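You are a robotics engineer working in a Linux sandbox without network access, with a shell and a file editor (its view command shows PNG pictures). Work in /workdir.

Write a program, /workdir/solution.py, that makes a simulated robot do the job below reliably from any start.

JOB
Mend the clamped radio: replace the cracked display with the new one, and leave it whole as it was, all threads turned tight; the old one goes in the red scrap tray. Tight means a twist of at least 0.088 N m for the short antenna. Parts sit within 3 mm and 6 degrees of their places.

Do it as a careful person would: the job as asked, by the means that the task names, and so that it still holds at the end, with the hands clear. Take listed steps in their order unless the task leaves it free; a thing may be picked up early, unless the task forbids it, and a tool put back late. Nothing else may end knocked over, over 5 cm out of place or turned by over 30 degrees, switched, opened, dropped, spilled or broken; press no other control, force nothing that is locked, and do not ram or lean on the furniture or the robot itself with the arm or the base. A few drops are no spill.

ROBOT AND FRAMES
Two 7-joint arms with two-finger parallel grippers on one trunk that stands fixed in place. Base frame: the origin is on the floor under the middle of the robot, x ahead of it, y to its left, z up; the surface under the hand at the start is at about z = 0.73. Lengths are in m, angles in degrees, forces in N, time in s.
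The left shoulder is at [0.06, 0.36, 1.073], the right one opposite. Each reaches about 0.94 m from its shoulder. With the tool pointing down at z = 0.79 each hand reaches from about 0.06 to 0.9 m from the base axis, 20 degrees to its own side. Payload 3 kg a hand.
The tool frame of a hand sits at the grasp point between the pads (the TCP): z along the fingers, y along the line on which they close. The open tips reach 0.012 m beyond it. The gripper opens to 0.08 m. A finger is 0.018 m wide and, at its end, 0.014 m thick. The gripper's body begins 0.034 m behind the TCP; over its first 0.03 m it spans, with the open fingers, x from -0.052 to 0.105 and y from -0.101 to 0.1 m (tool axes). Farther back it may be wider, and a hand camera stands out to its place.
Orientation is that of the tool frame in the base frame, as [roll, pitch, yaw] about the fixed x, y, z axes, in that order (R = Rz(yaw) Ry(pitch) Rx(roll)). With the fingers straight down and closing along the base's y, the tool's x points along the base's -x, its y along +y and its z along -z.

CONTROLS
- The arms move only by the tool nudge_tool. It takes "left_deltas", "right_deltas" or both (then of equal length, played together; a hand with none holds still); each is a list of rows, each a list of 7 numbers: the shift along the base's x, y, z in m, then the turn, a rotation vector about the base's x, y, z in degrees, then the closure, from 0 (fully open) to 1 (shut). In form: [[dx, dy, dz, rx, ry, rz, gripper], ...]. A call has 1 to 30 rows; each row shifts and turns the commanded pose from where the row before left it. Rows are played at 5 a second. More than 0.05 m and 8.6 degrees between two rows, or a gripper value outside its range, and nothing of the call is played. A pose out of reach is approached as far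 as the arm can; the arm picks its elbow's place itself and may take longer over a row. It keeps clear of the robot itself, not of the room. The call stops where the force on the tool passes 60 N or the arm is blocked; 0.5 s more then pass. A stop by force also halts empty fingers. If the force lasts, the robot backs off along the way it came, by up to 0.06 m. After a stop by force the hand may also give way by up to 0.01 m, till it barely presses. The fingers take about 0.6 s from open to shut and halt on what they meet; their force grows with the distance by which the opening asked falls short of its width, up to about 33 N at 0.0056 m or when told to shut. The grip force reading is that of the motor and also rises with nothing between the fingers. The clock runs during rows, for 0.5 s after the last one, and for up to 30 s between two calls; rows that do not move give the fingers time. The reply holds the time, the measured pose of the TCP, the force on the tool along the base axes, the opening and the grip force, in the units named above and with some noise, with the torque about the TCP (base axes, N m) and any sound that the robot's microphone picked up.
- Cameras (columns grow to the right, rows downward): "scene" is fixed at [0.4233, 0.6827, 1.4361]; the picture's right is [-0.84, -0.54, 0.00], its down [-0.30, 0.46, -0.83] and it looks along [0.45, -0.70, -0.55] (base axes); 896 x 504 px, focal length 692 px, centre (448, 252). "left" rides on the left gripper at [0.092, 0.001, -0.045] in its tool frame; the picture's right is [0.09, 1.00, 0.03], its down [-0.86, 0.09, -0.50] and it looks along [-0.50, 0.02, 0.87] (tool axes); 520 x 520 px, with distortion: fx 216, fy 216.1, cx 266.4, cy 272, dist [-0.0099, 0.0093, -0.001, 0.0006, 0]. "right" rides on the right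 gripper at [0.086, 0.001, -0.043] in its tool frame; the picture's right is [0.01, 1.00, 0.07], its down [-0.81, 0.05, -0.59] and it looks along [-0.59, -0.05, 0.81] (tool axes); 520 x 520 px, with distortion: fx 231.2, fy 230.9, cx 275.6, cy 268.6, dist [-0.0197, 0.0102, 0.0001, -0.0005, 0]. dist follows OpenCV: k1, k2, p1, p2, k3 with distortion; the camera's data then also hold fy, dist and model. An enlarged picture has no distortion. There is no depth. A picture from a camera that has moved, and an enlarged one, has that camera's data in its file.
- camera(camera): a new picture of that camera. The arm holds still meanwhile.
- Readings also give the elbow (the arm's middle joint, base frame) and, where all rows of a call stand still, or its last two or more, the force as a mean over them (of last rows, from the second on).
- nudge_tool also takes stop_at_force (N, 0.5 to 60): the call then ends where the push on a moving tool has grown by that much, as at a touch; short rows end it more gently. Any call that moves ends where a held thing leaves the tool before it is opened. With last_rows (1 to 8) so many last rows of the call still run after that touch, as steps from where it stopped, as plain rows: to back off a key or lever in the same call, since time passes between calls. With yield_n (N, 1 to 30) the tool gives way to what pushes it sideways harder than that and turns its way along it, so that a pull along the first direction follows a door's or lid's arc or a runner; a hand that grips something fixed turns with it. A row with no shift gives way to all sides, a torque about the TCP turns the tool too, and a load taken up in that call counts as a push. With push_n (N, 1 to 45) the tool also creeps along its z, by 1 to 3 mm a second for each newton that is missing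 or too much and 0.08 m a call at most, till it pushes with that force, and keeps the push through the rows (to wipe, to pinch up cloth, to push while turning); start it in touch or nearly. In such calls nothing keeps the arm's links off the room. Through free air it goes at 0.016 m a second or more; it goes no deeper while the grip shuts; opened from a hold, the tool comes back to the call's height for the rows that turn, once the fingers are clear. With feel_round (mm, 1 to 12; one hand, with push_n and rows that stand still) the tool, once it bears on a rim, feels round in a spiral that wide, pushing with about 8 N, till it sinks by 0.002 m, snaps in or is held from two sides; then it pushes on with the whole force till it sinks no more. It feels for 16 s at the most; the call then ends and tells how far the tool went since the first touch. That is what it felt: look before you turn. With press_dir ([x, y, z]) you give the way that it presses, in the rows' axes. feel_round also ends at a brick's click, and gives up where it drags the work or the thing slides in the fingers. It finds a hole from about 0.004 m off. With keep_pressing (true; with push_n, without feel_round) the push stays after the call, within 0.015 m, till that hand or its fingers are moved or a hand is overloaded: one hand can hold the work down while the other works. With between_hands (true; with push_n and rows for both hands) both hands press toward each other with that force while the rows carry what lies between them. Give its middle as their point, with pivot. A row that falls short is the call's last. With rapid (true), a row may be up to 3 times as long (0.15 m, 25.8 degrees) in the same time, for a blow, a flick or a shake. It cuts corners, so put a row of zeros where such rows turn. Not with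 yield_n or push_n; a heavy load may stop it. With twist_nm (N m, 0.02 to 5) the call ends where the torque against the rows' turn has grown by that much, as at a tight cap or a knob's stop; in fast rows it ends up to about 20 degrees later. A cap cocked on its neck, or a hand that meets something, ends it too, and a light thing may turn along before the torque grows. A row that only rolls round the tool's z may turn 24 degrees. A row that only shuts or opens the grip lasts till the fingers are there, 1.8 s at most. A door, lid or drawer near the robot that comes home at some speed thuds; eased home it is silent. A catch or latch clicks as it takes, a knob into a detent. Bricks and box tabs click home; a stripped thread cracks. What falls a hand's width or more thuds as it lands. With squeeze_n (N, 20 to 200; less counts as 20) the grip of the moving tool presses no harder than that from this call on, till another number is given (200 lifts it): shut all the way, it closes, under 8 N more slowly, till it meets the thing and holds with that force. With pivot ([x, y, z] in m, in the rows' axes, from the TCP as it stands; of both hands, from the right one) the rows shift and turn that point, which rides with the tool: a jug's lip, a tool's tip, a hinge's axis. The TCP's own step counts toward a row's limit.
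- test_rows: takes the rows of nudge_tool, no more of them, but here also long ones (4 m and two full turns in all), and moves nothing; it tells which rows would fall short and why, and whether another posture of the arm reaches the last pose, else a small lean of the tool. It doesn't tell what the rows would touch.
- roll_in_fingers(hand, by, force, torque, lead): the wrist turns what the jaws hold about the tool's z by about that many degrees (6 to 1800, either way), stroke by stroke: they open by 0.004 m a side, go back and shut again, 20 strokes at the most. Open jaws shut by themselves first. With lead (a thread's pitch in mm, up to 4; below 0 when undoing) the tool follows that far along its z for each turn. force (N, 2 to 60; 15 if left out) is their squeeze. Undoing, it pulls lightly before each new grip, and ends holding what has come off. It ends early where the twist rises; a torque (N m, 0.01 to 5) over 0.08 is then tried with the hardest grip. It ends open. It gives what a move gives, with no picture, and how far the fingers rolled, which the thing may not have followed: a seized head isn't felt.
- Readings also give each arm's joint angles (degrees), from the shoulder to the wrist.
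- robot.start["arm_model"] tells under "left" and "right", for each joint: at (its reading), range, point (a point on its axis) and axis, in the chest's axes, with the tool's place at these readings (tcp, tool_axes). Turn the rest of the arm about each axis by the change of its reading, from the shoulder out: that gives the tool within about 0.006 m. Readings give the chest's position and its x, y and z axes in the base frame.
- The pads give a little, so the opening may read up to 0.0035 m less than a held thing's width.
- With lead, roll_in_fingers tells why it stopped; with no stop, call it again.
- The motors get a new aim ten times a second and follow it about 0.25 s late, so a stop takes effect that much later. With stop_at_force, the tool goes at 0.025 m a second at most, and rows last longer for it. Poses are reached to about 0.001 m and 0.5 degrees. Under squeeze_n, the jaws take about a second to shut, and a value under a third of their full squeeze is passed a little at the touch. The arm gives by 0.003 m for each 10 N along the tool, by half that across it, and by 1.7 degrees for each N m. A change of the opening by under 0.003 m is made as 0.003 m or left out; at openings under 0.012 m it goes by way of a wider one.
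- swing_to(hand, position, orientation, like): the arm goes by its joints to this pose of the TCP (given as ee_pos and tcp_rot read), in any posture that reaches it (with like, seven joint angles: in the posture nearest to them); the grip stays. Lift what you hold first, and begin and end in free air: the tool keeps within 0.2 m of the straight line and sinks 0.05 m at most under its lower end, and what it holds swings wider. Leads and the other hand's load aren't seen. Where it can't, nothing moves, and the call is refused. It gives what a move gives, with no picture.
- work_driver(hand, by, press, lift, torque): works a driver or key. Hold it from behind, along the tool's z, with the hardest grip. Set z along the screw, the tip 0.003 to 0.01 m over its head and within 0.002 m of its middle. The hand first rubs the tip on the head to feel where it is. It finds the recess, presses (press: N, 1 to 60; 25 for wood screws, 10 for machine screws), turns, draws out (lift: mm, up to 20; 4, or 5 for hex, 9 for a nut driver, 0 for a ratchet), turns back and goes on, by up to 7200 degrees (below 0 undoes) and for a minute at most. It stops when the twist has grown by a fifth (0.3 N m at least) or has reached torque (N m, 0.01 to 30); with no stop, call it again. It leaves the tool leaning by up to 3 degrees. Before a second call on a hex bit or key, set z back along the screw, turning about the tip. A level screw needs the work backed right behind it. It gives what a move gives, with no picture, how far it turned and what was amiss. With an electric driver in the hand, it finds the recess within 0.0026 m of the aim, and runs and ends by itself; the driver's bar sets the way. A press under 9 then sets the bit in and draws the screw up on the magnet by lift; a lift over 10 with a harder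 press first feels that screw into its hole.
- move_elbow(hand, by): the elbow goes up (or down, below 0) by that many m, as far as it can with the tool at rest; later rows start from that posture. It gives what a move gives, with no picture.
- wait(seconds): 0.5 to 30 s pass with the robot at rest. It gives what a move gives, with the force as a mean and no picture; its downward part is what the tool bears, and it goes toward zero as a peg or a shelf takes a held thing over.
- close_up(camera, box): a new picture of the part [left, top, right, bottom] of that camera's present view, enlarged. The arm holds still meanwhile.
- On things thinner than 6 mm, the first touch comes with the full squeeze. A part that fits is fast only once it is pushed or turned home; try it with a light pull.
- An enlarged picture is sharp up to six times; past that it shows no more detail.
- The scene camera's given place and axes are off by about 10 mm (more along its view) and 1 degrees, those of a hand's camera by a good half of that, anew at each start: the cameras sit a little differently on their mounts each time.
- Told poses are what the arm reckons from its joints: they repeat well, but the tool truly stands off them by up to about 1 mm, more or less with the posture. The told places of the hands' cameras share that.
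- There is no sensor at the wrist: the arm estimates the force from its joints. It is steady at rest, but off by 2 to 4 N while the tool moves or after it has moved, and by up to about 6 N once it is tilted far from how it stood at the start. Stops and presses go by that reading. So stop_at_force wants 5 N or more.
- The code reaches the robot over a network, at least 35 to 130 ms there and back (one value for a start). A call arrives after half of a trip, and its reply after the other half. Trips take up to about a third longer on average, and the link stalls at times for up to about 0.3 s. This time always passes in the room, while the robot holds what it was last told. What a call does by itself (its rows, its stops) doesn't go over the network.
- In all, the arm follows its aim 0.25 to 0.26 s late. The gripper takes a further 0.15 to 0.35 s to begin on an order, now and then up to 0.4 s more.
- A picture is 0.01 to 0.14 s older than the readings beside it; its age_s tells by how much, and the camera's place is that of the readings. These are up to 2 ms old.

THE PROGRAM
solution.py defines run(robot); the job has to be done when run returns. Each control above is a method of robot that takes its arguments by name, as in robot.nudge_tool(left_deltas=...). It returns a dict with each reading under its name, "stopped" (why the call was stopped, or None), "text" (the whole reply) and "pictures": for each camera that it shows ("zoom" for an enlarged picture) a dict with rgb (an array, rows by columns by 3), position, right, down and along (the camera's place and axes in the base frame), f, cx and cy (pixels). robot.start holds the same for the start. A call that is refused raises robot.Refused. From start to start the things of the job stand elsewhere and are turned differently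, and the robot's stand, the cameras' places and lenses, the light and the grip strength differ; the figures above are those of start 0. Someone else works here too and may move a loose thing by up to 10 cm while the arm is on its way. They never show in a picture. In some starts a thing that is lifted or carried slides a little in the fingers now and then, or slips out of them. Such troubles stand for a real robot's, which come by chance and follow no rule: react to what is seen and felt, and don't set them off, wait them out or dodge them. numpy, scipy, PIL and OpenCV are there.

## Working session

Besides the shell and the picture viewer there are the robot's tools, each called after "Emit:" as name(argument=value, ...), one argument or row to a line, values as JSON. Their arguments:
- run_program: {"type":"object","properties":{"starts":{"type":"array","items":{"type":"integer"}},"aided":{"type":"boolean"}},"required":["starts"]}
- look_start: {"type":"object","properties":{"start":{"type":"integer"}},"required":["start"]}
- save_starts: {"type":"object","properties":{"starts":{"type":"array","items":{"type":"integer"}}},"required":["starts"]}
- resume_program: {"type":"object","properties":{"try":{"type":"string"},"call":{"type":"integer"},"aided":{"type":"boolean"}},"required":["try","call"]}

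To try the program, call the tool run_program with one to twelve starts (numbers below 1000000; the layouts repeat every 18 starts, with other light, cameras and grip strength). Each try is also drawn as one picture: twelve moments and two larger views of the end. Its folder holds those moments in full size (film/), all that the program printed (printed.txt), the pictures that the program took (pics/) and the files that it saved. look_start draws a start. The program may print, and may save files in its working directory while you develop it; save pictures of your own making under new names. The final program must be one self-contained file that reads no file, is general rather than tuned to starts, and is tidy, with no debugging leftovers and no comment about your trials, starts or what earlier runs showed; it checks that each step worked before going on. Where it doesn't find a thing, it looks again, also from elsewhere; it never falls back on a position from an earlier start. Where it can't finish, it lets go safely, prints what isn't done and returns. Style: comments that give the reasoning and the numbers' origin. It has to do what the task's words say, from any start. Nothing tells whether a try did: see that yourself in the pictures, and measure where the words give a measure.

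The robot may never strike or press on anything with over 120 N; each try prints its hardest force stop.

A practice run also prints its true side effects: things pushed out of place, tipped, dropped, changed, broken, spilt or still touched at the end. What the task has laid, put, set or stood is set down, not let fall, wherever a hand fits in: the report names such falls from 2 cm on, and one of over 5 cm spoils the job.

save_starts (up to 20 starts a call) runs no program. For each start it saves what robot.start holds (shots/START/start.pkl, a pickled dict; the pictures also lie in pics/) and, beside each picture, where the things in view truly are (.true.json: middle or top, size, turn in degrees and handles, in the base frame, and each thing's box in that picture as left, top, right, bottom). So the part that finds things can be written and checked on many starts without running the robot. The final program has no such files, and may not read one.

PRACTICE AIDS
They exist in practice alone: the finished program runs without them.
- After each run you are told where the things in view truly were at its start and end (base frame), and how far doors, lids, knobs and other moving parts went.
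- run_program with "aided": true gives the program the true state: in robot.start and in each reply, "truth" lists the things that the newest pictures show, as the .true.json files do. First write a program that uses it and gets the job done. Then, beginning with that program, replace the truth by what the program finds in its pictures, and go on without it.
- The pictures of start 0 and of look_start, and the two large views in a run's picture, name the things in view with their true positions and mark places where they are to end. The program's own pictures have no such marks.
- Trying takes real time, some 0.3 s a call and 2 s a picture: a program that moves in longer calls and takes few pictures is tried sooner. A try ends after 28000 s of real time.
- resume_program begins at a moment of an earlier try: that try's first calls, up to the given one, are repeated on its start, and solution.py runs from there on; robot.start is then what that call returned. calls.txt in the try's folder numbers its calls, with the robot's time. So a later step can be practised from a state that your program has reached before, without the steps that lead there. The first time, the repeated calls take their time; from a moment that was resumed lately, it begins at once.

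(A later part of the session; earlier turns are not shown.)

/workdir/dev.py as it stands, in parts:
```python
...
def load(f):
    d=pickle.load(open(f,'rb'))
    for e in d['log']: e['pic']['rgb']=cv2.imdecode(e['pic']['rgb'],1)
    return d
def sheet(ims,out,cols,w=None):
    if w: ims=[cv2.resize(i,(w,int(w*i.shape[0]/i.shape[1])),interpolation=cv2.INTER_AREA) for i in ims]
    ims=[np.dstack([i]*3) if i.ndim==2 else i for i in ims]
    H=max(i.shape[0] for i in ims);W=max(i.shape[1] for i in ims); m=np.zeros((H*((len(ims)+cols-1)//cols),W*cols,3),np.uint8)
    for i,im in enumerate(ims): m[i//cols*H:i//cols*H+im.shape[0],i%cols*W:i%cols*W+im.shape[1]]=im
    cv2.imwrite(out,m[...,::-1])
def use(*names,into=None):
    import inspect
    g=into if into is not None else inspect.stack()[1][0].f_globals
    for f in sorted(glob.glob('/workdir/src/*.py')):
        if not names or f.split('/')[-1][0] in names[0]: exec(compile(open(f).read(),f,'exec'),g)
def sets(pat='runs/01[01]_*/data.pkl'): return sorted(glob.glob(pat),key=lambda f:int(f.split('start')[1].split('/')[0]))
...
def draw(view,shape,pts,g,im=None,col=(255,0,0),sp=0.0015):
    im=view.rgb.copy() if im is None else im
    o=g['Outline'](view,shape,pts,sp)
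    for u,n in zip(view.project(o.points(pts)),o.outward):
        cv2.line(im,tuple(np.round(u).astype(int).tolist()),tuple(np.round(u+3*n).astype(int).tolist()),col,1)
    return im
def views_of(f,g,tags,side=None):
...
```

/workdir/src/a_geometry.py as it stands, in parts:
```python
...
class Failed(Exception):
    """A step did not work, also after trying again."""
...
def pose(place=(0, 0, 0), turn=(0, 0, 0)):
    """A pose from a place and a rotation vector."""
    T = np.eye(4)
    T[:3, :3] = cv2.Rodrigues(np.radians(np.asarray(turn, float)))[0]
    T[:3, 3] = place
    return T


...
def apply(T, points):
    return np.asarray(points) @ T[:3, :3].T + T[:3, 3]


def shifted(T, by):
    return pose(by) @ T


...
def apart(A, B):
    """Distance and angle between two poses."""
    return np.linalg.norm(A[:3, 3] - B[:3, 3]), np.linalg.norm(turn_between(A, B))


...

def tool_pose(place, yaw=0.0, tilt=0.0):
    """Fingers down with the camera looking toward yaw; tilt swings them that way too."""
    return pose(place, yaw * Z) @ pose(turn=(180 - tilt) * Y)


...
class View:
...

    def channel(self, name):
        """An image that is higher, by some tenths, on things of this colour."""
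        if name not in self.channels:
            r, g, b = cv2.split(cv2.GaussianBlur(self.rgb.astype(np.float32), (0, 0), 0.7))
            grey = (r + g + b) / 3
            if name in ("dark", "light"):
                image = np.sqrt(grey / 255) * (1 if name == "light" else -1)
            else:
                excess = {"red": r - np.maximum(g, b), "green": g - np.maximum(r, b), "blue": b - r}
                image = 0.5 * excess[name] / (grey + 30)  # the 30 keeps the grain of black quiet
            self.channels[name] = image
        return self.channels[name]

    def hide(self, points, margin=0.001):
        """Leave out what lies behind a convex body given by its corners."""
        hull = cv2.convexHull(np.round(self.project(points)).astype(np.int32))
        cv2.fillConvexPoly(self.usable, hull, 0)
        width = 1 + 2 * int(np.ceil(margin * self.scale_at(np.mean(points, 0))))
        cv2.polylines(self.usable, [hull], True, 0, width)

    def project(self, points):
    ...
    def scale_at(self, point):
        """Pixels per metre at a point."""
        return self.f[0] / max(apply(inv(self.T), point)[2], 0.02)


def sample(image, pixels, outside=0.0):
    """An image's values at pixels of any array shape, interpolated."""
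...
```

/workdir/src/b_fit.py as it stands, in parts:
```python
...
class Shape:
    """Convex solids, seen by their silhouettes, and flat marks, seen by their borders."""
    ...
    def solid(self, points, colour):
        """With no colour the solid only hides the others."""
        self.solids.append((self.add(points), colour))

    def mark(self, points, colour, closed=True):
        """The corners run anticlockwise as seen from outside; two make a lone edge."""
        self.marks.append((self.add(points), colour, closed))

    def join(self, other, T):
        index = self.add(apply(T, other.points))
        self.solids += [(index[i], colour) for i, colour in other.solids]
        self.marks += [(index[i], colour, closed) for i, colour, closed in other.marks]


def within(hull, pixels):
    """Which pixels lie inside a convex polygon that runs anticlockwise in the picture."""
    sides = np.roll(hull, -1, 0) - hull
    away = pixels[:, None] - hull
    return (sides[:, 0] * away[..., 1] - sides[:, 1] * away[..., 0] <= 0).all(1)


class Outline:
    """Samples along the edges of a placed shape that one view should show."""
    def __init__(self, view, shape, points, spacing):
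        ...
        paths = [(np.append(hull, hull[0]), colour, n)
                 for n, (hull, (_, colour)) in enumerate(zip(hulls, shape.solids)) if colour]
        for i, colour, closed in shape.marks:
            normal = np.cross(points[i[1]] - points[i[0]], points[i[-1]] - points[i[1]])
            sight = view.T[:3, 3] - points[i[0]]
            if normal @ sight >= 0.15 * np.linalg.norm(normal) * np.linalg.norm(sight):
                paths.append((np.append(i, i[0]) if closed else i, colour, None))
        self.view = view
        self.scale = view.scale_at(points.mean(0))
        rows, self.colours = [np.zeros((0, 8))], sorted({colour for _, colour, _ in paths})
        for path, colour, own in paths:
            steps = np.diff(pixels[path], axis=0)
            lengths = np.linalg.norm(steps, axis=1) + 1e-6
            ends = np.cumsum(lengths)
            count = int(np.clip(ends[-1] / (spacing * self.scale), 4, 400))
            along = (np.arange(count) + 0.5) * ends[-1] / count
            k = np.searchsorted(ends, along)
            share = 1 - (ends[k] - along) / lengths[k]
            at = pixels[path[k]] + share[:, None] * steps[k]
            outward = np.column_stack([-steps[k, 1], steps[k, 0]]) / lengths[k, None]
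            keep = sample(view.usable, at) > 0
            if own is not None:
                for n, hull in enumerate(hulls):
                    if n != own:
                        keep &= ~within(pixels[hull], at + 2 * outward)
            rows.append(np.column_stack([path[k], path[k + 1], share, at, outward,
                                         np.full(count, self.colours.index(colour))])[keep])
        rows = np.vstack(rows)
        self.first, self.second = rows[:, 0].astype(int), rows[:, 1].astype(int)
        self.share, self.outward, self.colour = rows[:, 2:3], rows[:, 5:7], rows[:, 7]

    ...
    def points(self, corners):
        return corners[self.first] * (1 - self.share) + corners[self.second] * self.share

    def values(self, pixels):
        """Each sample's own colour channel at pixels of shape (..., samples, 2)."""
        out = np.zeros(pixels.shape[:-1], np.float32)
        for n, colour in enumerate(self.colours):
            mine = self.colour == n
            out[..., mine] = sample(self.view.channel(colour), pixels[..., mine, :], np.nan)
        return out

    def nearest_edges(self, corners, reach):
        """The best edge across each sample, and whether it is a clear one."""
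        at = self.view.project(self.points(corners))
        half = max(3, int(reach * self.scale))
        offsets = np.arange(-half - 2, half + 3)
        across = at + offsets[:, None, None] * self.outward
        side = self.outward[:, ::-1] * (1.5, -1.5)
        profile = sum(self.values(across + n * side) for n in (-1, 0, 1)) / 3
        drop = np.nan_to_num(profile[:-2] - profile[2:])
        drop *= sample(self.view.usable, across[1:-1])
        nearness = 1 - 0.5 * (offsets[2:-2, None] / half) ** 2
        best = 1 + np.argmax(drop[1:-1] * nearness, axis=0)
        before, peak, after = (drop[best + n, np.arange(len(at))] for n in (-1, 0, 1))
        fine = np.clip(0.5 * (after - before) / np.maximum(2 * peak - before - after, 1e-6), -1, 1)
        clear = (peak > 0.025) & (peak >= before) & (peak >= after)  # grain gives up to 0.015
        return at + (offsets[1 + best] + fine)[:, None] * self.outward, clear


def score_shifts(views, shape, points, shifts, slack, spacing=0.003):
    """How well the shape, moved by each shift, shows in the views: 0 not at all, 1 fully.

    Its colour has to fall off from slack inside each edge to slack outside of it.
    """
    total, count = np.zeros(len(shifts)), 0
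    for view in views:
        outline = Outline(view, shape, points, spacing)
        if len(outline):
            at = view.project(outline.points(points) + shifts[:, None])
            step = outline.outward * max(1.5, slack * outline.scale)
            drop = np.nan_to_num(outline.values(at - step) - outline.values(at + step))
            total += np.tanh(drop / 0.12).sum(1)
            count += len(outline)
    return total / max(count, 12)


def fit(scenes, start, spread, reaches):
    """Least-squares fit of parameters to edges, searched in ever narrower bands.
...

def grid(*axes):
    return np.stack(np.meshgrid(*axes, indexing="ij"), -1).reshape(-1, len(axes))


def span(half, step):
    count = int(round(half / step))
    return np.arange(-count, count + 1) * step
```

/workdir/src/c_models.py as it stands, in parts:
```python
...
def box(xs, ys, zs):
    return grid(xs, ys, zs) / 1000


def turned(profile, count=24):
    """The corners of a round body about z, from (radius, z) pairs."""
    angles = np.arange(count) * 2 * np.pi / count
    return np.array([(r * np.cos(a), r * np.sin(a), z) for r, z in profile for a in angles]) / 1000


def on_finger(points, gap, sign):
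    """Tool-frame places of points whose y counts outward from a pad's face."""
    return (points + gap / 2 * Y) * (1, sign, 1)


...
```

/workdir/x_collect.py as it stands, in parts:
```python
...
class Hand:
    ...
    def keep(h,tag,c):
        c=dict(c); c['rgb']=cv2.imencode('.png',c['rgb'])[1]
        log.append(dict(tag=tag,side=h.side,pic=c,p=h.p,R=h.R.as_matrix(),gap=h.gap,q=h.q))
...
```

View /workdir/pics/a.png

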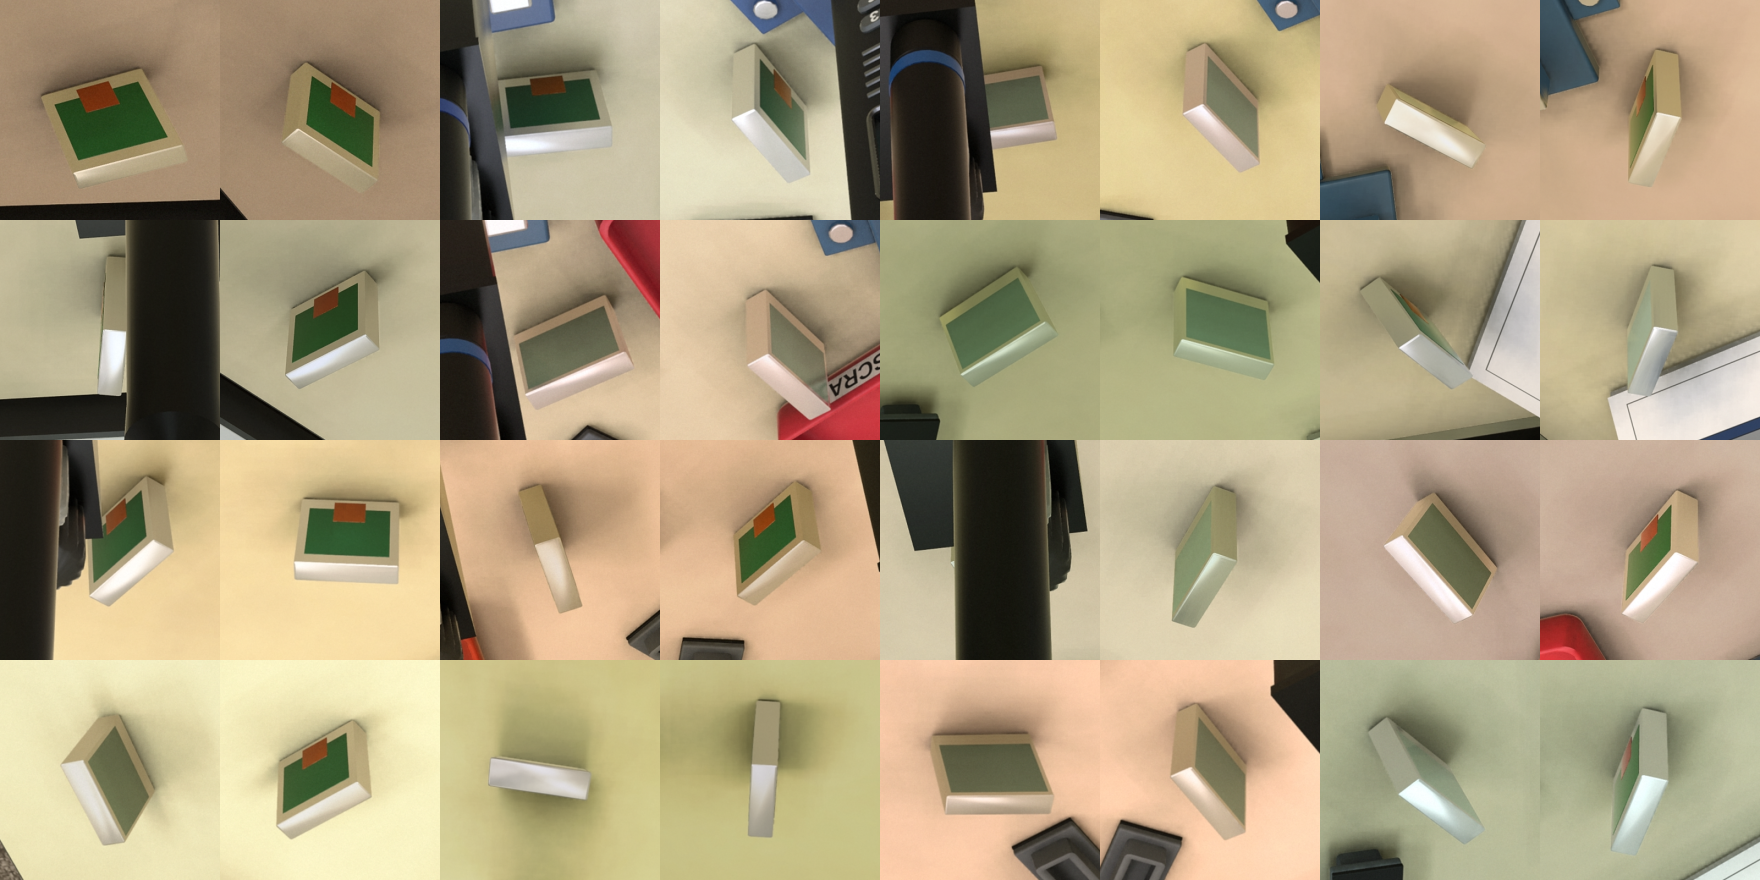

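```bash
cd /workdir && python - <<'E'
s=open('src/a_geometry.py').read()
old=s[s.index('    def channel(self, name):'):s.index('    def hide(self')]
new='''    def channel(self, name):
        """An image that is higher, by some tenths, on things of this colour ("any": all three)."""
        if name not in self.channels:
            rgb = cv2.GaussianBlur(self.rgb.astype(np.float32), (0, 0), 0.8)
            (r, g, b), grey = cv2.split(rgb), rgb.mean(2)
            if name == "any":
                image = np.sqrt(rgb / 255)
            elif name in ("dark", "light"):
                image = np.sqrt(grey / 255) * (1 if name == "light" else -1)
            else:
                excess = {"red": r - g, "green": g - r, "blue": b - r}
                image = 0.5 * excess[name] / (grey + 30)  # the 30 keeps the grain of black quiet
            self.channels[name] = image
        return self.channels[name]

'''
open('src/a_geometry.py','w').write(s.replace(old,new))
s=open('src/b_fit.py').read()
old=s[s.index('    def values(self, pixels):'):s.index('        nearness = ')]
new='''    def contrast(self, pixels, step, breadth=0):
        """How much each sample's colour falls off from step pixels inside to as many outside.

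        pixels has the shape (..., samples, 2); breadth averages along the edge.
        """
        out = np.zeros(pixels.shape[:-1], np.float32)
        for n, colour in enumerate(self.colours):
            mine, image = self.colour == n, self.view.channel(colour)
            across = self.outward[mine] * step
            along = self.outward[mine, ::-1] * (2, -2)
            drop = np.mean([sample(image, pixels[..., mine, :] + k * along - across, np.nan)
                            - sample(image, pixels[..., mine, :] + k * along + across, np.nan)
                            for k in range(-breadth, breadth + 1)], 0)
            out[..., mine] = 0.7 * np.linalg.norm(drop, axis=-1) if colour == "any" else drop
        return np.nan_to_num(out)

    def nearest_edges(self, corners, reach):
        """The best edge across each sample, and whether it is a clear one."""
        at = self.view.project(self.points(corners))
        half = max(3, int(reach * self.scale))
        offsets = np.arange(-half - 1, half + 2)
        across = at + offsets[:, None, None] * self.outward
        drop = self.contrast(across, 1.25, 1) * sample(self.view.usable, across)
'''
s=s.replace(old,new).replace("(offsets[2:-2, None] / half)","(offsets[1:-1, None] / half)").replace("offsets[1 + best] + fine","offsets[best] + fine")
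s=s.replace('''            step = outline.outward * max(1.5, slack * outline.scale)
            drop = np.nan_to_num(outline.values(at - step) - outline.values(at + step))
''','''            drop = outline.contrast(at, max(1.5, slack * outline.scale))
''')
open('src/b_fit.py','w').write(s)
E
cat > t_disp0.py <<'E'
from dev import *; use('abc'); import functools
G=dict(f=4.8,b=4.8,w=21,h=40,sx=5,sy=18,s0=5,s1=37,bx=5,by=17,b0=5,b1=35,tx=5.3,ty=6.5,t0=1.5,t1=13)
def face(x,y,z0,z1): return np.array([(x,-y,z0),(x,y,z0),(x,y,z1),(x,-y,z1)])[::1 if x>0 else -1]/1000
def model(g):
    s=Shape(); g=type('G',(),g)
    s.solid(box((-g.f,g.b),(-g.w,g.w),(0,g.h)),'any')
    s.mark(face(-g.sx,g.sy,g.s0,g.s1),'green'); s.mark(face(g.bx,g.by,g.b0,g.b1),'green'); s.mark(face(g.tx,g.ty,g.t0,g.t1),'red')
    return s
def place(x,pts): return apply(pose(x[:3],x[3]*Z),pts*[x[4],x[4],x[5]])
D=[];Xs=[]
for f in sets():
    vs,t=views_of(f,globals(),['display'])
    h=t['radio housing']; d=t['new display']; D.append(vs); Xs.append([*d['centre'][:2],d['foot_top_z'][0],d['yaw']+90,h['size'][0]/.06,h['size'][2]/.12])
Xs=np.array(Xs);T=Xs.copy(); K=list(G)
for it in range(4):
    sh=model(G); Q=[]
    for n,vs in enumerate(D):
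        Xs[n],q=fit([(v,sh,lambda x:place(x,sh.points)) for v in vs],Xs[n],[.002]*3+[3,.002,.002],[0.003,0.002,0.001,0.0005]); Q.append(q)
    if it==3: break
    M=functools.lru_cache(None)(lambda g:model(dict(zip(K,g))).points)
    g,q=fit([(v,sh,lambda g,x=x:place(x,M(tuple(g)))) for vs,x in zip(D,Xs) for v in vs],list(G.values()),np.ones(len(K)),[0.002,0.001,0.0005] if it<2 else [0.0005]); G=dict(zip(K,g))
print({k:round(float(v),1) for k,v in G.items()}); print(np.round(np.column_stack([(Xs-T)*[1000,1000,1000,1,60,120],Q]),2))
sh=model(G); sheet([draw(v,sh,place(Xs[n],sh.points),globals())[60:460,60:460] for n in (0,6,14,12) for v in D[n][:3]],'pics/a.png',4)
for f in sets():
    t=load(f)['truth']; l=t.get('leaflet'); print(l and (l['size'],l['tilt'],l['yaw']-t['radio housing']['yaw']),end='; ')
E
time python t_disp0.py
```

```text
{'f': 4.8, 'b': 4.8, 'w': 21.0, 'h': 39.9, 'sx': 5.5, 'sy': 19.0, 's0': 7.9, 's1': 37.6, 'bx': 5.2, 'by': 17.1, 'b0': 6.6, 'b1': 34.4, 'tx': 5.3, 'ty': 6.8, 't0': 2.4, 't1': 14.5}
[[-0.17 -1.   -3.28  0.32  0.28  0.6   0.7 ]
 [-0.64  0.16  0.36 -0.14  0.2  -1.54  0.65]
 [ 0.45  0.13  0.14  0.4   0.54  0.14  0.59]
 [ 0.11  0.58  0.2   0.68  0.71  0.48  0.65]
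 [-0.76  0.26 -0.32 -0.01  0.57 -0.65  0.73]
 [ 0.67 -0.39  0.8   0.35 -0.32 -1.12  0.76]
 [-0.75  0.09  0.19  0.04  0.52 -0.29  0.84]
 [-1.45  1.61  1.01 -0.25  0.81  0.33  0.62]
 [ 0.44  1.08  1.54  0.21 -0.12 -1.47  0.78]
 [ 0.82  0.03 -0.52  0.29  0.44 -0.14  0.68]
 [ 0.17 -0.16  0.53  0.05  0.45  0.46  0.4 ]
 [-0.46  0.06  0.89 -0.33  0.19 -1.51  0.76]
 [ 1.19 -0.18  1.1   0.2   0.72 -1.03  0.71]
 [ 0.37 -0.4   0.17 -0.41 -0.07  0.07  0.49]
 [-0.5  -0.01  1.11 -0.12 -0.01 -1.2   0.83]
 [ 0.14 -0.5   0.25  0.32  0.49  0.01  0.52]]
([0.429, 0.203, 0.266], 0, -1.0); ([0.43, 0.2, 0.276], 0, 9.0); ([0.425, 0.203, 0.257], 0, 1.0); ([0.407, 0.183, 0.257], 0, 3.0); ([0.405, 0.182, 0.255], 0, -3.0); ([0.411, 0.18, 0.266], 0, -3.0); ([0.433, 0.202, 0.282], 0, -10.0); ([0.414, 0.183, 0.251], 0, -5.0); ([0.422, 0.189, 0.275], 0, -2.0); ([0.429, 0.187, 0.28], 0, 2.0); ([0.407, 0.19, 0.262], 0, 1.0); ([0.42, 0.191, 0.286], 0, 0.0); ([0.436, 0.195, 0.276], 0, -5.0); ([0.396, 0.178, 0.271], 0, -2.0); ([0.391, 0.206, 0.269], 0, 4.0); ([0.393, 0.195, 0.274], 0, 7.0); 
real	0m5.044s
user	0m4.885s
sys	0m0.245s
```

View /workdir/pics/a.png

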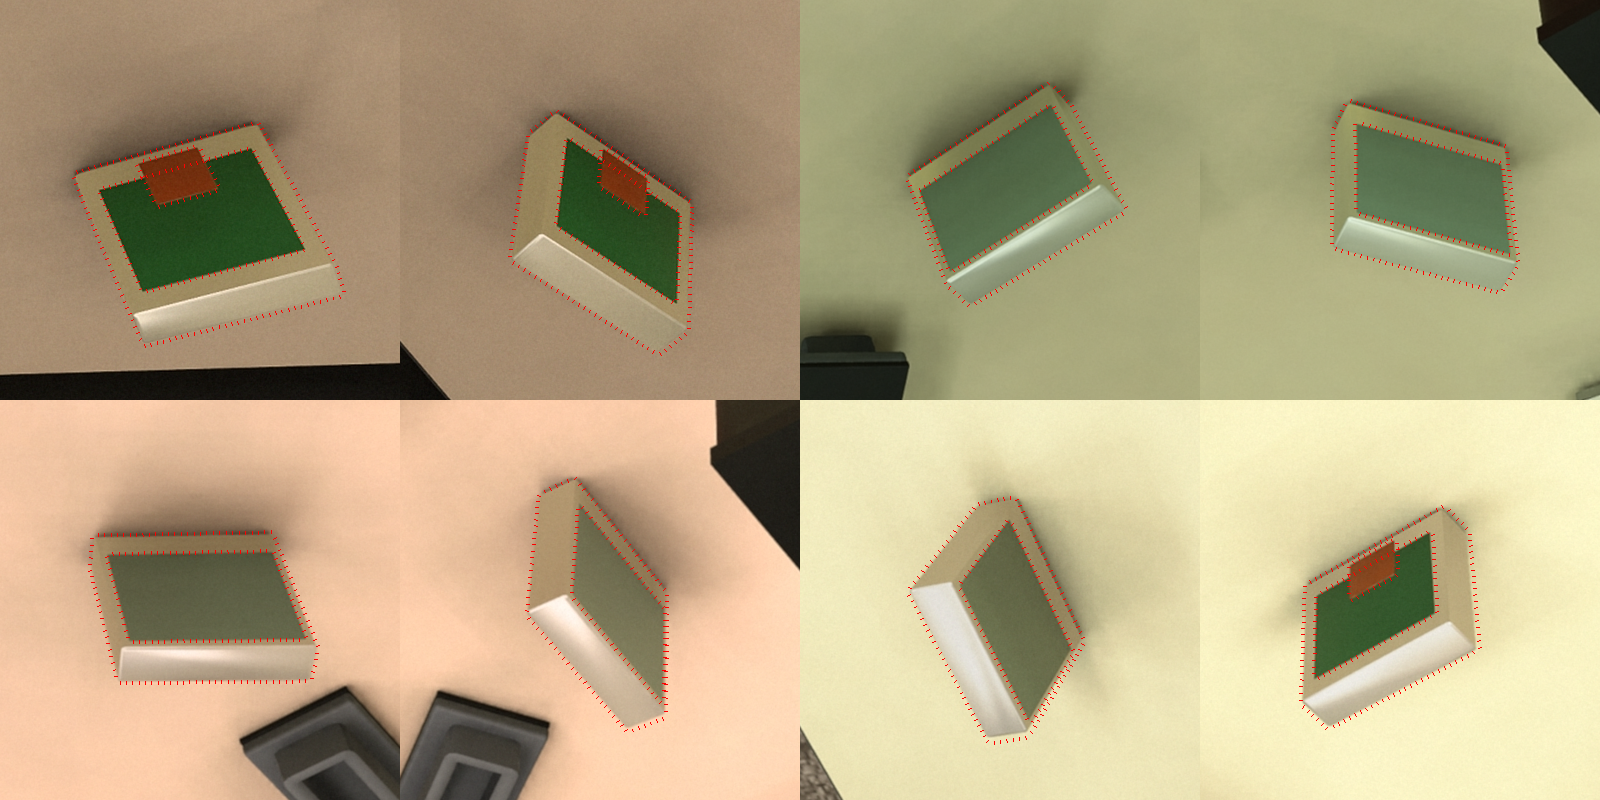

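```bash
cd /workdir && python - <<'E'
s=open('src/b_fit.py').read()
s=s.replace('''        self.marks += [(index[i], colour, closed) for i, colour, closed in other.marks]
''','''        self.marks += [(index[i], colour, closed) for i, colour, closed in other.marks]

    @property
    def size(self):
        return np.ptp(self.points, axis=0)

    @property
    def middle(self):
        return (self.points.min(0) + self.points.max(0)) / 2
''')
s=s.replace('''        self.scale = view.scale_at(points.mean(0))
''','''        self.scale = view.scale_at(points.mean(0))
        self.unseen = 0
''')
s=s.replace('''            keep = sample(view.usable, at) > 0
''','''            keep = sample(view.usable, at) > 0
            self.unseen += min(count - keep.sum(), 40)
''')
s=s.replace('''def score_shifts(views, shape, points, shifts, slack, spacing=0.003):''','''def score_shifts(views, shape, points, shifts, slack):''')
s=s.replace('''        outline = Outline(view, shape, points, spacing)
        if len(outline):
            at = view.project(outline.points(points) + shifts''','''        outline = Outline(view, shape, points, 0.002 + 1.5 * slack)
        count += len(outline) + outline.unseen / 2  # a scrap of outline matches too easily
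        if len(outline):
            at = view.project(outline.points(points) + shifts''').replace('''            count += len(outline)
    return total''','''    return total''')
i=s.index('def grid(')
helpers=s[i:]; s=s[:i]
s+='''def refine(views, shape, T, slop, reaches, stretches=np.zeros((0, 3))):
    """Fit a shape's pose, and its scale along the given stretches.

    slop is how far T may be off: three shifts and three turns about the shape's middle.
    Returns the support, the pose and the scale.
    """
    moves, middle = np.diag(slop)[np.nonzero(slop)], apply(T, shape.middle)

    def placed(x):
        move = x[:len(moves)] @ moves
        return pose(middle + move[:3], move[3:]) @ shifted(T, -middle), 1 + x[len(moves):] @ stretches

    def points(x):
        T, scale = placed(x)
        return apply(T, shape.points * scale)

    count = len(moves) + len(stretches)
    x, support = fit([(view, shape, points) for view in views], np.zeros(count), np.ones(count), reaches)
    return (support, *placed(x))


def search(views, shape, turns, places, slack, count=1):
    """The best (score, pose) pairs, 2 cm apart or more, of all these turns at all these places."""
    scores = np.zeros((len(turns), len(places)))
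    # An outline changes little within 0.1 m, so places are scored tile by tile.
    tiles = np.floor((places - places.min(0)) / 0.1) @ (1, 100, 10000)
    for tile in np.unique(tiles):
        mine = tiles == tile
        middle = places[mine].mean(0)
        for n, T in enumerate(turns):
            scores[n, mine] = score_shifts(views, shape, apply(T, shape.points) + middle,
                                           places[mine] - middle, slack)
    found = []
    while len(found) < count and scores.max() > -1:
        n, k = np.unravel_index(scores.argmax(), scores.shape)
        found.append((scores[n, k], shifted(turns[n], places[k])))
        scores[:, np.linalg.norm(places - places[k], axis=1) < 0.02] = -1
    return found


def narrow(views, shape, T, step, level=True):
    """Home in on a pose that is good to about step, with ever finer searches."""
    radius = np.ptp(apply(T, shape.points)[:, :2], axis=0).max() / 2
    while step > 0.0015:
        step /= 2
        middle, steps = apply(T, shape.middle), span(2 * step, step)
        turns = [pose(turn=np.degrees(s / radius) * Z) @ shifted(T, -middle) for s in steps]
        (_, T), = search(views, shape, turns, middle + grid(steps, steps, [0] if level else steps), step)
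    return T
'''
open('src/b_fit.py','w').write(s)
a=open('src/a_geometry.py').read()
a=a.replace('def tool_pose(',helpers+'\n\ndef tool_pose(')
open('src/a_geometry.py','w').write(a)
c=open('src/c_models.py').read()
c=c.replace('''def on_finger(''','''def panel(x, half_width, bottom, top):
    """A rectangle on a part's front (x below 0) or back."""
    corners = [(x, -half_width, bottom), (x, half_width, bottom), (x, half_width, top), (x, -half_width, top)]
    return np.array(corners[::1 if x > 0 else -1]) / 1000


def solid_shape(points, colour):
    shape = Shape()
    shape.solid(points, colour)
    return shape


# A part's frame has its origin in the middle of its foot, x to the back and z up.
# The radio's own frame lies under it on the table.

def housing_shape():
    shape = solid_shape(box((-19.2, 19.2), (-29, 29), (0, 119)), "dark")
    shape.solid(box((-19.4, 19.4), (-30, 30), (119, 120)), "dark")
    shape.mark(turned([(3.5, 120.9)], 12) + (-0.0116, 0.0087, 0), "red")  # lamp
    shape.mark(panel(-19.4, 11, 108.5, 116.5), "light")  # label
    return shape


def display_shape():
    shape = solid_shape(box((-4.8, 4.8), (-21, 21), (0, 40)), "any")  # mirrors the table
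    shape.mark(panel(-5.4, 19, 7.9, 37.6), "green")  # screen
    shape.mark(panel(5.2, 17.1, 6.6, 34.4), "green")  # circuit board
    shape.mark(panel(5.4, 6.8, 2.4, 14.5), "red")  # contact tab
    return shape


def radio_parts():
    """Each part's shape and its place in the radio."""
    antenna = turned([(8.2, 0), (7.8, 16), (6, 82.6), (2.6, 86.3)])
    channel = turned([(7, 0), (7, 18.7), (6.2, 20)])
    volume = turned([(8.9, 0), (8.9, 15.2), (7.8, 17)])
    return {"antenna": (solid_shape(antenna, "dark"), (6.8, 20.2, 154)),
            "volume knob": (solid_shape(volume, "dark"), (6.8, -20.7, 154)),
            "channel knob": (solid_shape(channel, "any"), (6.8, -1.8, 154)),
            "housing": (housing_shape(), (0, 0, 34)),
            "cracked display": (display_shape(), (-6.8, 0, 104.5))}


def clamp_shape():
    return solid_shape(box((-42, 42), (-56.3, 56.3), (0, 10)), "blue")


def radio_shape():
    """What shows of the whole radio in its clamp."""
    shape = clamp_shape()
    shape.solid(box((-28, 30), (-42, 42), (10, 30)), None)  # jaws
    for name, (part, place) in radio_parts().items():
        if name != "cracked display":
            shape.join(part, pose(np.array(place) / 1000))
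    return shape


def tray_shape():
    corners = np.vstack([box((-45, 45), (-45, 45), (0, 22)), box((-40, 40), (-50, 50), (0, 22))])
    return solid_shape(corners, "red")


def leaflet_shape():
    """The leaning sheet; its origin is in the middle of its lower edge."""
    return solid_shape(np.vstack([box([0], (-205, 205), [0]), box([130], (-205, 205), [268])]), "any")


def on_finger(''')
open('src/c_models.py','w').write(c)
E
cat > t_find.py <<'E'
from dev import *; use('abc'); import time
out={}
for f in sets():
    sv,t=views_of(f,globals(),['survey'],'left'); h=t['radio housing']; z=t['new display']['foot_top_z'][0]
    true=pose([*h['centre'][:2],z],(h['yaw']+90)*Z); t0=time.time(); sh=radio_shape()
    c=search(sv,sh,[pose(turn=a*Z) for a in (-20,20)],grid(np.arange(0.4,0.95,0.015),span(0.39,0.015),0.72+span(0.08,0.02)),0.011,3)
    t1=time.time()-t0
    T=narrow(sv,sh,c[0][1],0.02,False); q,T2,s=refine(sv,sh,T,[.005]*3+[0,0,5],(.005,.003,.002),0.04*np.array([(1,1,0),(0,0,1)]))
    print(f[9:-9],[round(x[0],2) for x in c],np.round(apart(c[0][1],true),3),np.round(apart(T,true),3),np.round((T2-true)[:3,3]*1000,1),round(apart(T2,true)[1],1),round(q,2),s,round(t1,1),round(time.time()-t0,1))
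    out[f]=T2
pickle.dump(out,open('radio.pkl','wb'))
E
python t_find.py
```

```text
start0 [np.float64(0.67), np.float64(0.59), np.float64(0.53)] [ 0.01 17.  ] [0.002 0.035] [-1.  -0.9 -0.1] 0.1 0.68 [1.0142 1.0142 1.0093] 2.1 2.4
start1 [np.float64(0.69), np.float64(0.57), np.float64(0.54)] [ 0.005 12.   ] [0.003 0.289] [-0.6 -0.7  3. ] 0.5 0.59 [1.013  1.013  0.9925] 2.1 2.4
start2 [np.float64(0.76), np.float64(0.62), np.float64(0.61)] [ 0.015 20.   ] [0.01  0.229] [0.7 0.5 2.9] 0.5 0.73 [0.9774 0.9774 0.9018] 2.0 2.3
start3 [np.float64(0.59), np.float64(0.53), np.float64(0.48)] [ 0.018 18.   ] [0.002 0.099] [ 1.3 -0.1  2.6] 0.6 0.65 [0.9953 0.9953 0.9833] 2.1 2.4
start4 [np.float64(0.55), np.float64(0.54), np.float64(0.53)] [ 0.013 22.   ] [0.007 0.358] [-1.1 -0.3  3.2] 0.2 0.71 [0.9778 0.9778 1.0367] 2.0 2.3
start5 [np.float64(0.63), np.float64(0.58), np.float64(0.49)] [0.009 5.   ] [0.009 0.323] [-0.  -0.4  2.1] 0.3 0.57 [1.0067 1.0067 0.9173] 2.0 2.3
start6 [np.float64(0.61), np.float64(0.6), np.float64(0.5)] [ 0.017 19.   ] [0.001 0.164] [-0.1  0.1  3.2] 0.1 0.65 [0.9645 0.9645 0.9688] 2.0 2.3
start8 [np.float64(0.61), np.float64(0.57), np.float64(0.56)] [ 0.015 16.   ] [0.01 0.03] [0.6 0.2 2.2] 0.2 0.69 [0.9757 0.9757 0.9183] 2.0 2.3
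start9 [np.float64(0.68), np.float64(0.59), np.float64(0.58)] [ 0.018 10.   ] [0.012 0.418] [1.3 0.5 3.5] 0.3 0.61 [0.9812 0.9812 0.9102] 2.0 2.4
start10 [np.float64(0.72), np.float64(0.67), np.float64(0.56)] [0.014 9.   ] [0.008 0.483] [-0.6 -0.4  3.2] 0.3 0.67 [0.9871 0.9871 0.9239] 1.9 2.2
start11 [np.float64(0.6), np.float64(0.6), np.float64(0.55)] [ 0.009 26.   ] [0.007 0.448] [0.7 0.2 3.4] 0.3 0.7 [0.9786 0.9786 1.0231] 2.0 2.3
start12 [np.float64(0.71), np.float64(0.66), np.float64(0.58)] [0.008 9.   ] [0.005 0.483] [-0.3  0.5  3.5] 0.3 0.68 [1.0226 1.0226 0.9432] 2.0 2.4
start14 [np.float64(0.67), np.float64(0.58), np.float64(0.44)] [ 0.009 11.   ] [0.006 0.353] [-0.   0.   3.1] 0.2 0.68 [0.9694 0.9694 0.9416] 1.9 2.3
start15 [np.float64(0.73), np.float64(0.61), np.float64(0.57)] [0.012 7.   ] [0.003 1.517] [1.2 0.1 3.3] 1.0 0.66 [0.9474 0.9474 0.9565] 2.0 2.3
start16 [np.float64(0.59), np.float64(0.57), np.float64(0.53)] [ 0.012 12.   ] [0.003 0.776] [-0.1  0.8  3. ] 0.1 0.57 [0.9853 0.9853 1.0019] 1.9 2.2
start17 [np.float64(0.7), np.float64(0.64), np.float64(0.56)] [ 0.009 16.   ] [0.002 0.03 ] [-0.2 -0.6  2.1] 0.2 0.62 [1.0135 1.0135 0.9953] 2.0 2.4
```

```bash
cd /workdir && cat > src/d_table.py <<'E'


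# ---------------------------------------------------------------------------
# The table: where it is bare and what stands on it
# ---------------------------------------------------------------------------

def plain_regions(view):
    """Labels for the parts of a picture that edges close in; 0 on the edges."""
    tone = cv2.GaussianBlur(view.channel("any"), (0, 0), 0.8)
    slope = np.linalg.norm(np.gradient(tone, axis=(0, 1)), axis=(0, 3))
    # Soft shadows stay under this slope; the opening shuts small leaks in an edge.
    plain = ndimage.binary_opening((slope < 0.012) & (view.usable > 0), iterations=2)
    labels = ndimage.label(plain)[0]
    return ndimage.maximum_filter(labels, 3).astype(np.float32)


class Table:
    """A map of the table top within the arms' reach, from views all round."""

    CELL = 0.005
    XS, YS = np.arange(0.2, 1.15, CELL), span(0.65, CELL)

    def __init__(self, views, radio_foot):
        self.cells = grid(self.XS, self.YS, [radio_foot[2]]).reshape(len(self.XS), len(self.YS), 3)
        ring = radio_foot + turned([(100, 0), (130, 0)])
        shows_table, shows_nothing = [], []
        for view in views:
            labels = plain_regions(view)
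            areas = np.bincount(labels.astype(int).ravel())
            around = np.bincount(sample(labels, np.round(view.project(ring))).astype(int), minlength=2)
            shows_table.append(np.uint8(labels == 1 + around[1:].argmax()) * around[1:].any())
            shows_nothing.append(np.uint8((labels > 0) & (areas[labels.astype(int)] > 5000)))
        self.bare_in = sum(sample(mask, view.project(self.cells)) for view, mask in zip(views, shows_table))
        self.bare = self.bare_in > 0
        self.top = np.zeros(self.bare.shape, np.uint8)
        patches = ndimage.label(ndimage.binary_opening(self.bare_in > 1, iterations=2))[0]
        largest = patches == 1 + np.bincount(patches.ravel(), minlength=2)[1:].argmax()
        if not largest.any():
            raise Failed("the table was not seen")
        cv2.fillConvexPoly(self.top, cv2.convexHull(np.argwhere(largest)[:, ::-1].astype(np.int32)), 1)
        self.top = self.top > 0

        # A covered cell may be built over up to where some view looks through to a plain ground.
        column = self.cells[::2, ::2][(self.top & ~self.bare)[::2, ::2]]
        self.clutter = column
        for _ in range(15):
            column = column + 0.01 * Z
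            for view, mask in zip(views, shows_nothing):
                column = column[sample(mask, view.project(column)) == 0]
            self.clutter = np.vstack([self.clutter, column])

    def suspects(self):
        """Cells on the table that few views show bare: there a thing may stand."""
        covered = self.bare_in < 0.6 * ndimage.maximum_filter(self.bare_in, 15)
        inner = ndimage.binary_erosion(self.top, iterations=2)
        return self.cells[ndimage.binary_dilation((covered | ~self.bare) & inner, iterations=2)]
E
cat > t_table.py <<'E'
from dev import *; use('abcd'); import time
ims=[]
for f in sets():
    sv,t=views_of(f,globals(),['survey']); h=t['radio housing']; z=t['new display']['foot_top_z'][0]
    t0=time.time(); tb=Table(sv,np.array([*h['centre'][:2],z])); t1=time.time()-t0
    H=np.zeros(tb.bare.shape); ij=np.round((tb.clutter[:,:2]-tb.cells[0,0,:2])/0.005).astype(int); np.maximum.at(H,tuple(ij.T),tb.clutter[:,2]-z+0.01); H=ndimage.maximum_filter(H,2)
    im=np.dstack([np.clip(H*1600,0,255),tb.bare_in*40,tb.top*90]).astype(np.uint8); ims.append(cv2.resize(im[::-1,::-1],None,fx=1.7,fy=1.7,interpolation=0))
    P=tb.suspects(); msg=''
    for name,sh,yaws,sl in (('new display',display_shape(),range(0,360,30),0.003),('red scrap tray',tray_shape(),range(0,90,20),0.006)):
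        t0=time.time(); c=search(sv,sh,[pose(turn=a*Z) for a in yaws],P,sl,4); p=t[name].get('centre') or t[name]['top']
        msg+=f" | {time.time()-t0:.1f}s "+' '.join(f"{s:.2f}@{np.linalg.norm(T[:2,3]-p[:2])*1000:.0f}" for s,T in c)
    print(f[9:-9],round(t1,1),len(P),msg)
sheet(ims,'pics/a.png',4)
E
python t_table.py
```

```text
start0 0.2 9538  | 4.4s 0.53@312 0.52@294 0.52@329 0.51@0 | 1.1s 0.85@1 0.39@21 0.37@23 0.37@39
start1 0.2 11381  | 4.9s 0.55@151 0.54@122 0.53@105 0.48@119 | 1.3s 0.92@3 0.42@19 0.39@27 0.39@28
start2 0.1 8823  | 3.7s 0.55@138 0.54@123 0.53@1 0.52@102 | 1.1s 0.79@1 0.42@21 0.38@19 0.36@20
start3 0.2 11097  | 5.2s 0.48@359 0.47@117 0.46@133 0.45@111 | 1.4s 0.91@3 0.43@27 0.41@19 0.37@27
start4 0.2 11853  | 4.9s 0.45@359 0.44@189 0.43@605 0.41@234 | 1.3s 0.82@2 0.43@19 0.40@32 0.36@20
start5 0.1 9544  | 4.5s 0.53@113 0.52@460 0.51@132 0.51@157 | 1.1s 0.80@3 0.42@23 0.41@17 0.39@19
start6 0.2 11201  | 4.8s 0.45@98 0.43@133 0.42@184 0.42@203 | 1.3s 0.85@2 0.43@22 0.41@18 0.32@19
start8 0.2 8934  | 4.5s 0.48@298 0.45@319 0.44@288 0.42@219 | 1.2s 0.72@3 0.40@25 0.38@18 0.35@18
start9 0.2 8907  | 4.0s 0.55@158 0.54@207 0.53@1 0.52@189 | 1.0s 0.73@5 0.39@21 0.34@16 0.31@25
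start10 0.2 8422  | 3.8s 0.55@0 0.51@152 0.49@167 0.45@136 | 1.1s 0.96@1 0.46@20 0.43@21 0.40@28
start11 0.2 10178  | 4.7s 0.50@149 0.49@197 0.48@518 0.47@2 | 1.3s 0.64@4 0.56@16 0.39@24 0.30@18
start12 0.2 7787  | 3.8s 0.56@113 0.54@104 0.53@101 0.52@244 | 1.0s 0.93@1 0.42@19 0.41@21 0.39@29
start14 0.2 9835  | 3.9s 0.56@136 0.53@143 0.52@134 0.47@186 | 1.0s 0.98@3 0.43@23 0.41@24 0.41@25
start15 0.2 12944  | 6.0s 0.51@145 0.50@127 0.50@2 0.46@189 | 1.6s 0.96@3 0.45@23 0.45@19 0.42@21
start16 0.2 10665  | 4.7s 0.57@190 0.52@214 0.51@179 0.50@165 | 1.2s 0.55@9 0.49@12 0.29@18 0.27@17
start17 0.2 11163  | 5.9s 0.55@245 0.55@225 0.50@358 0.48@2 | 1.4s 0.79@3 0.36@20 0.33@24 0.33@18
```

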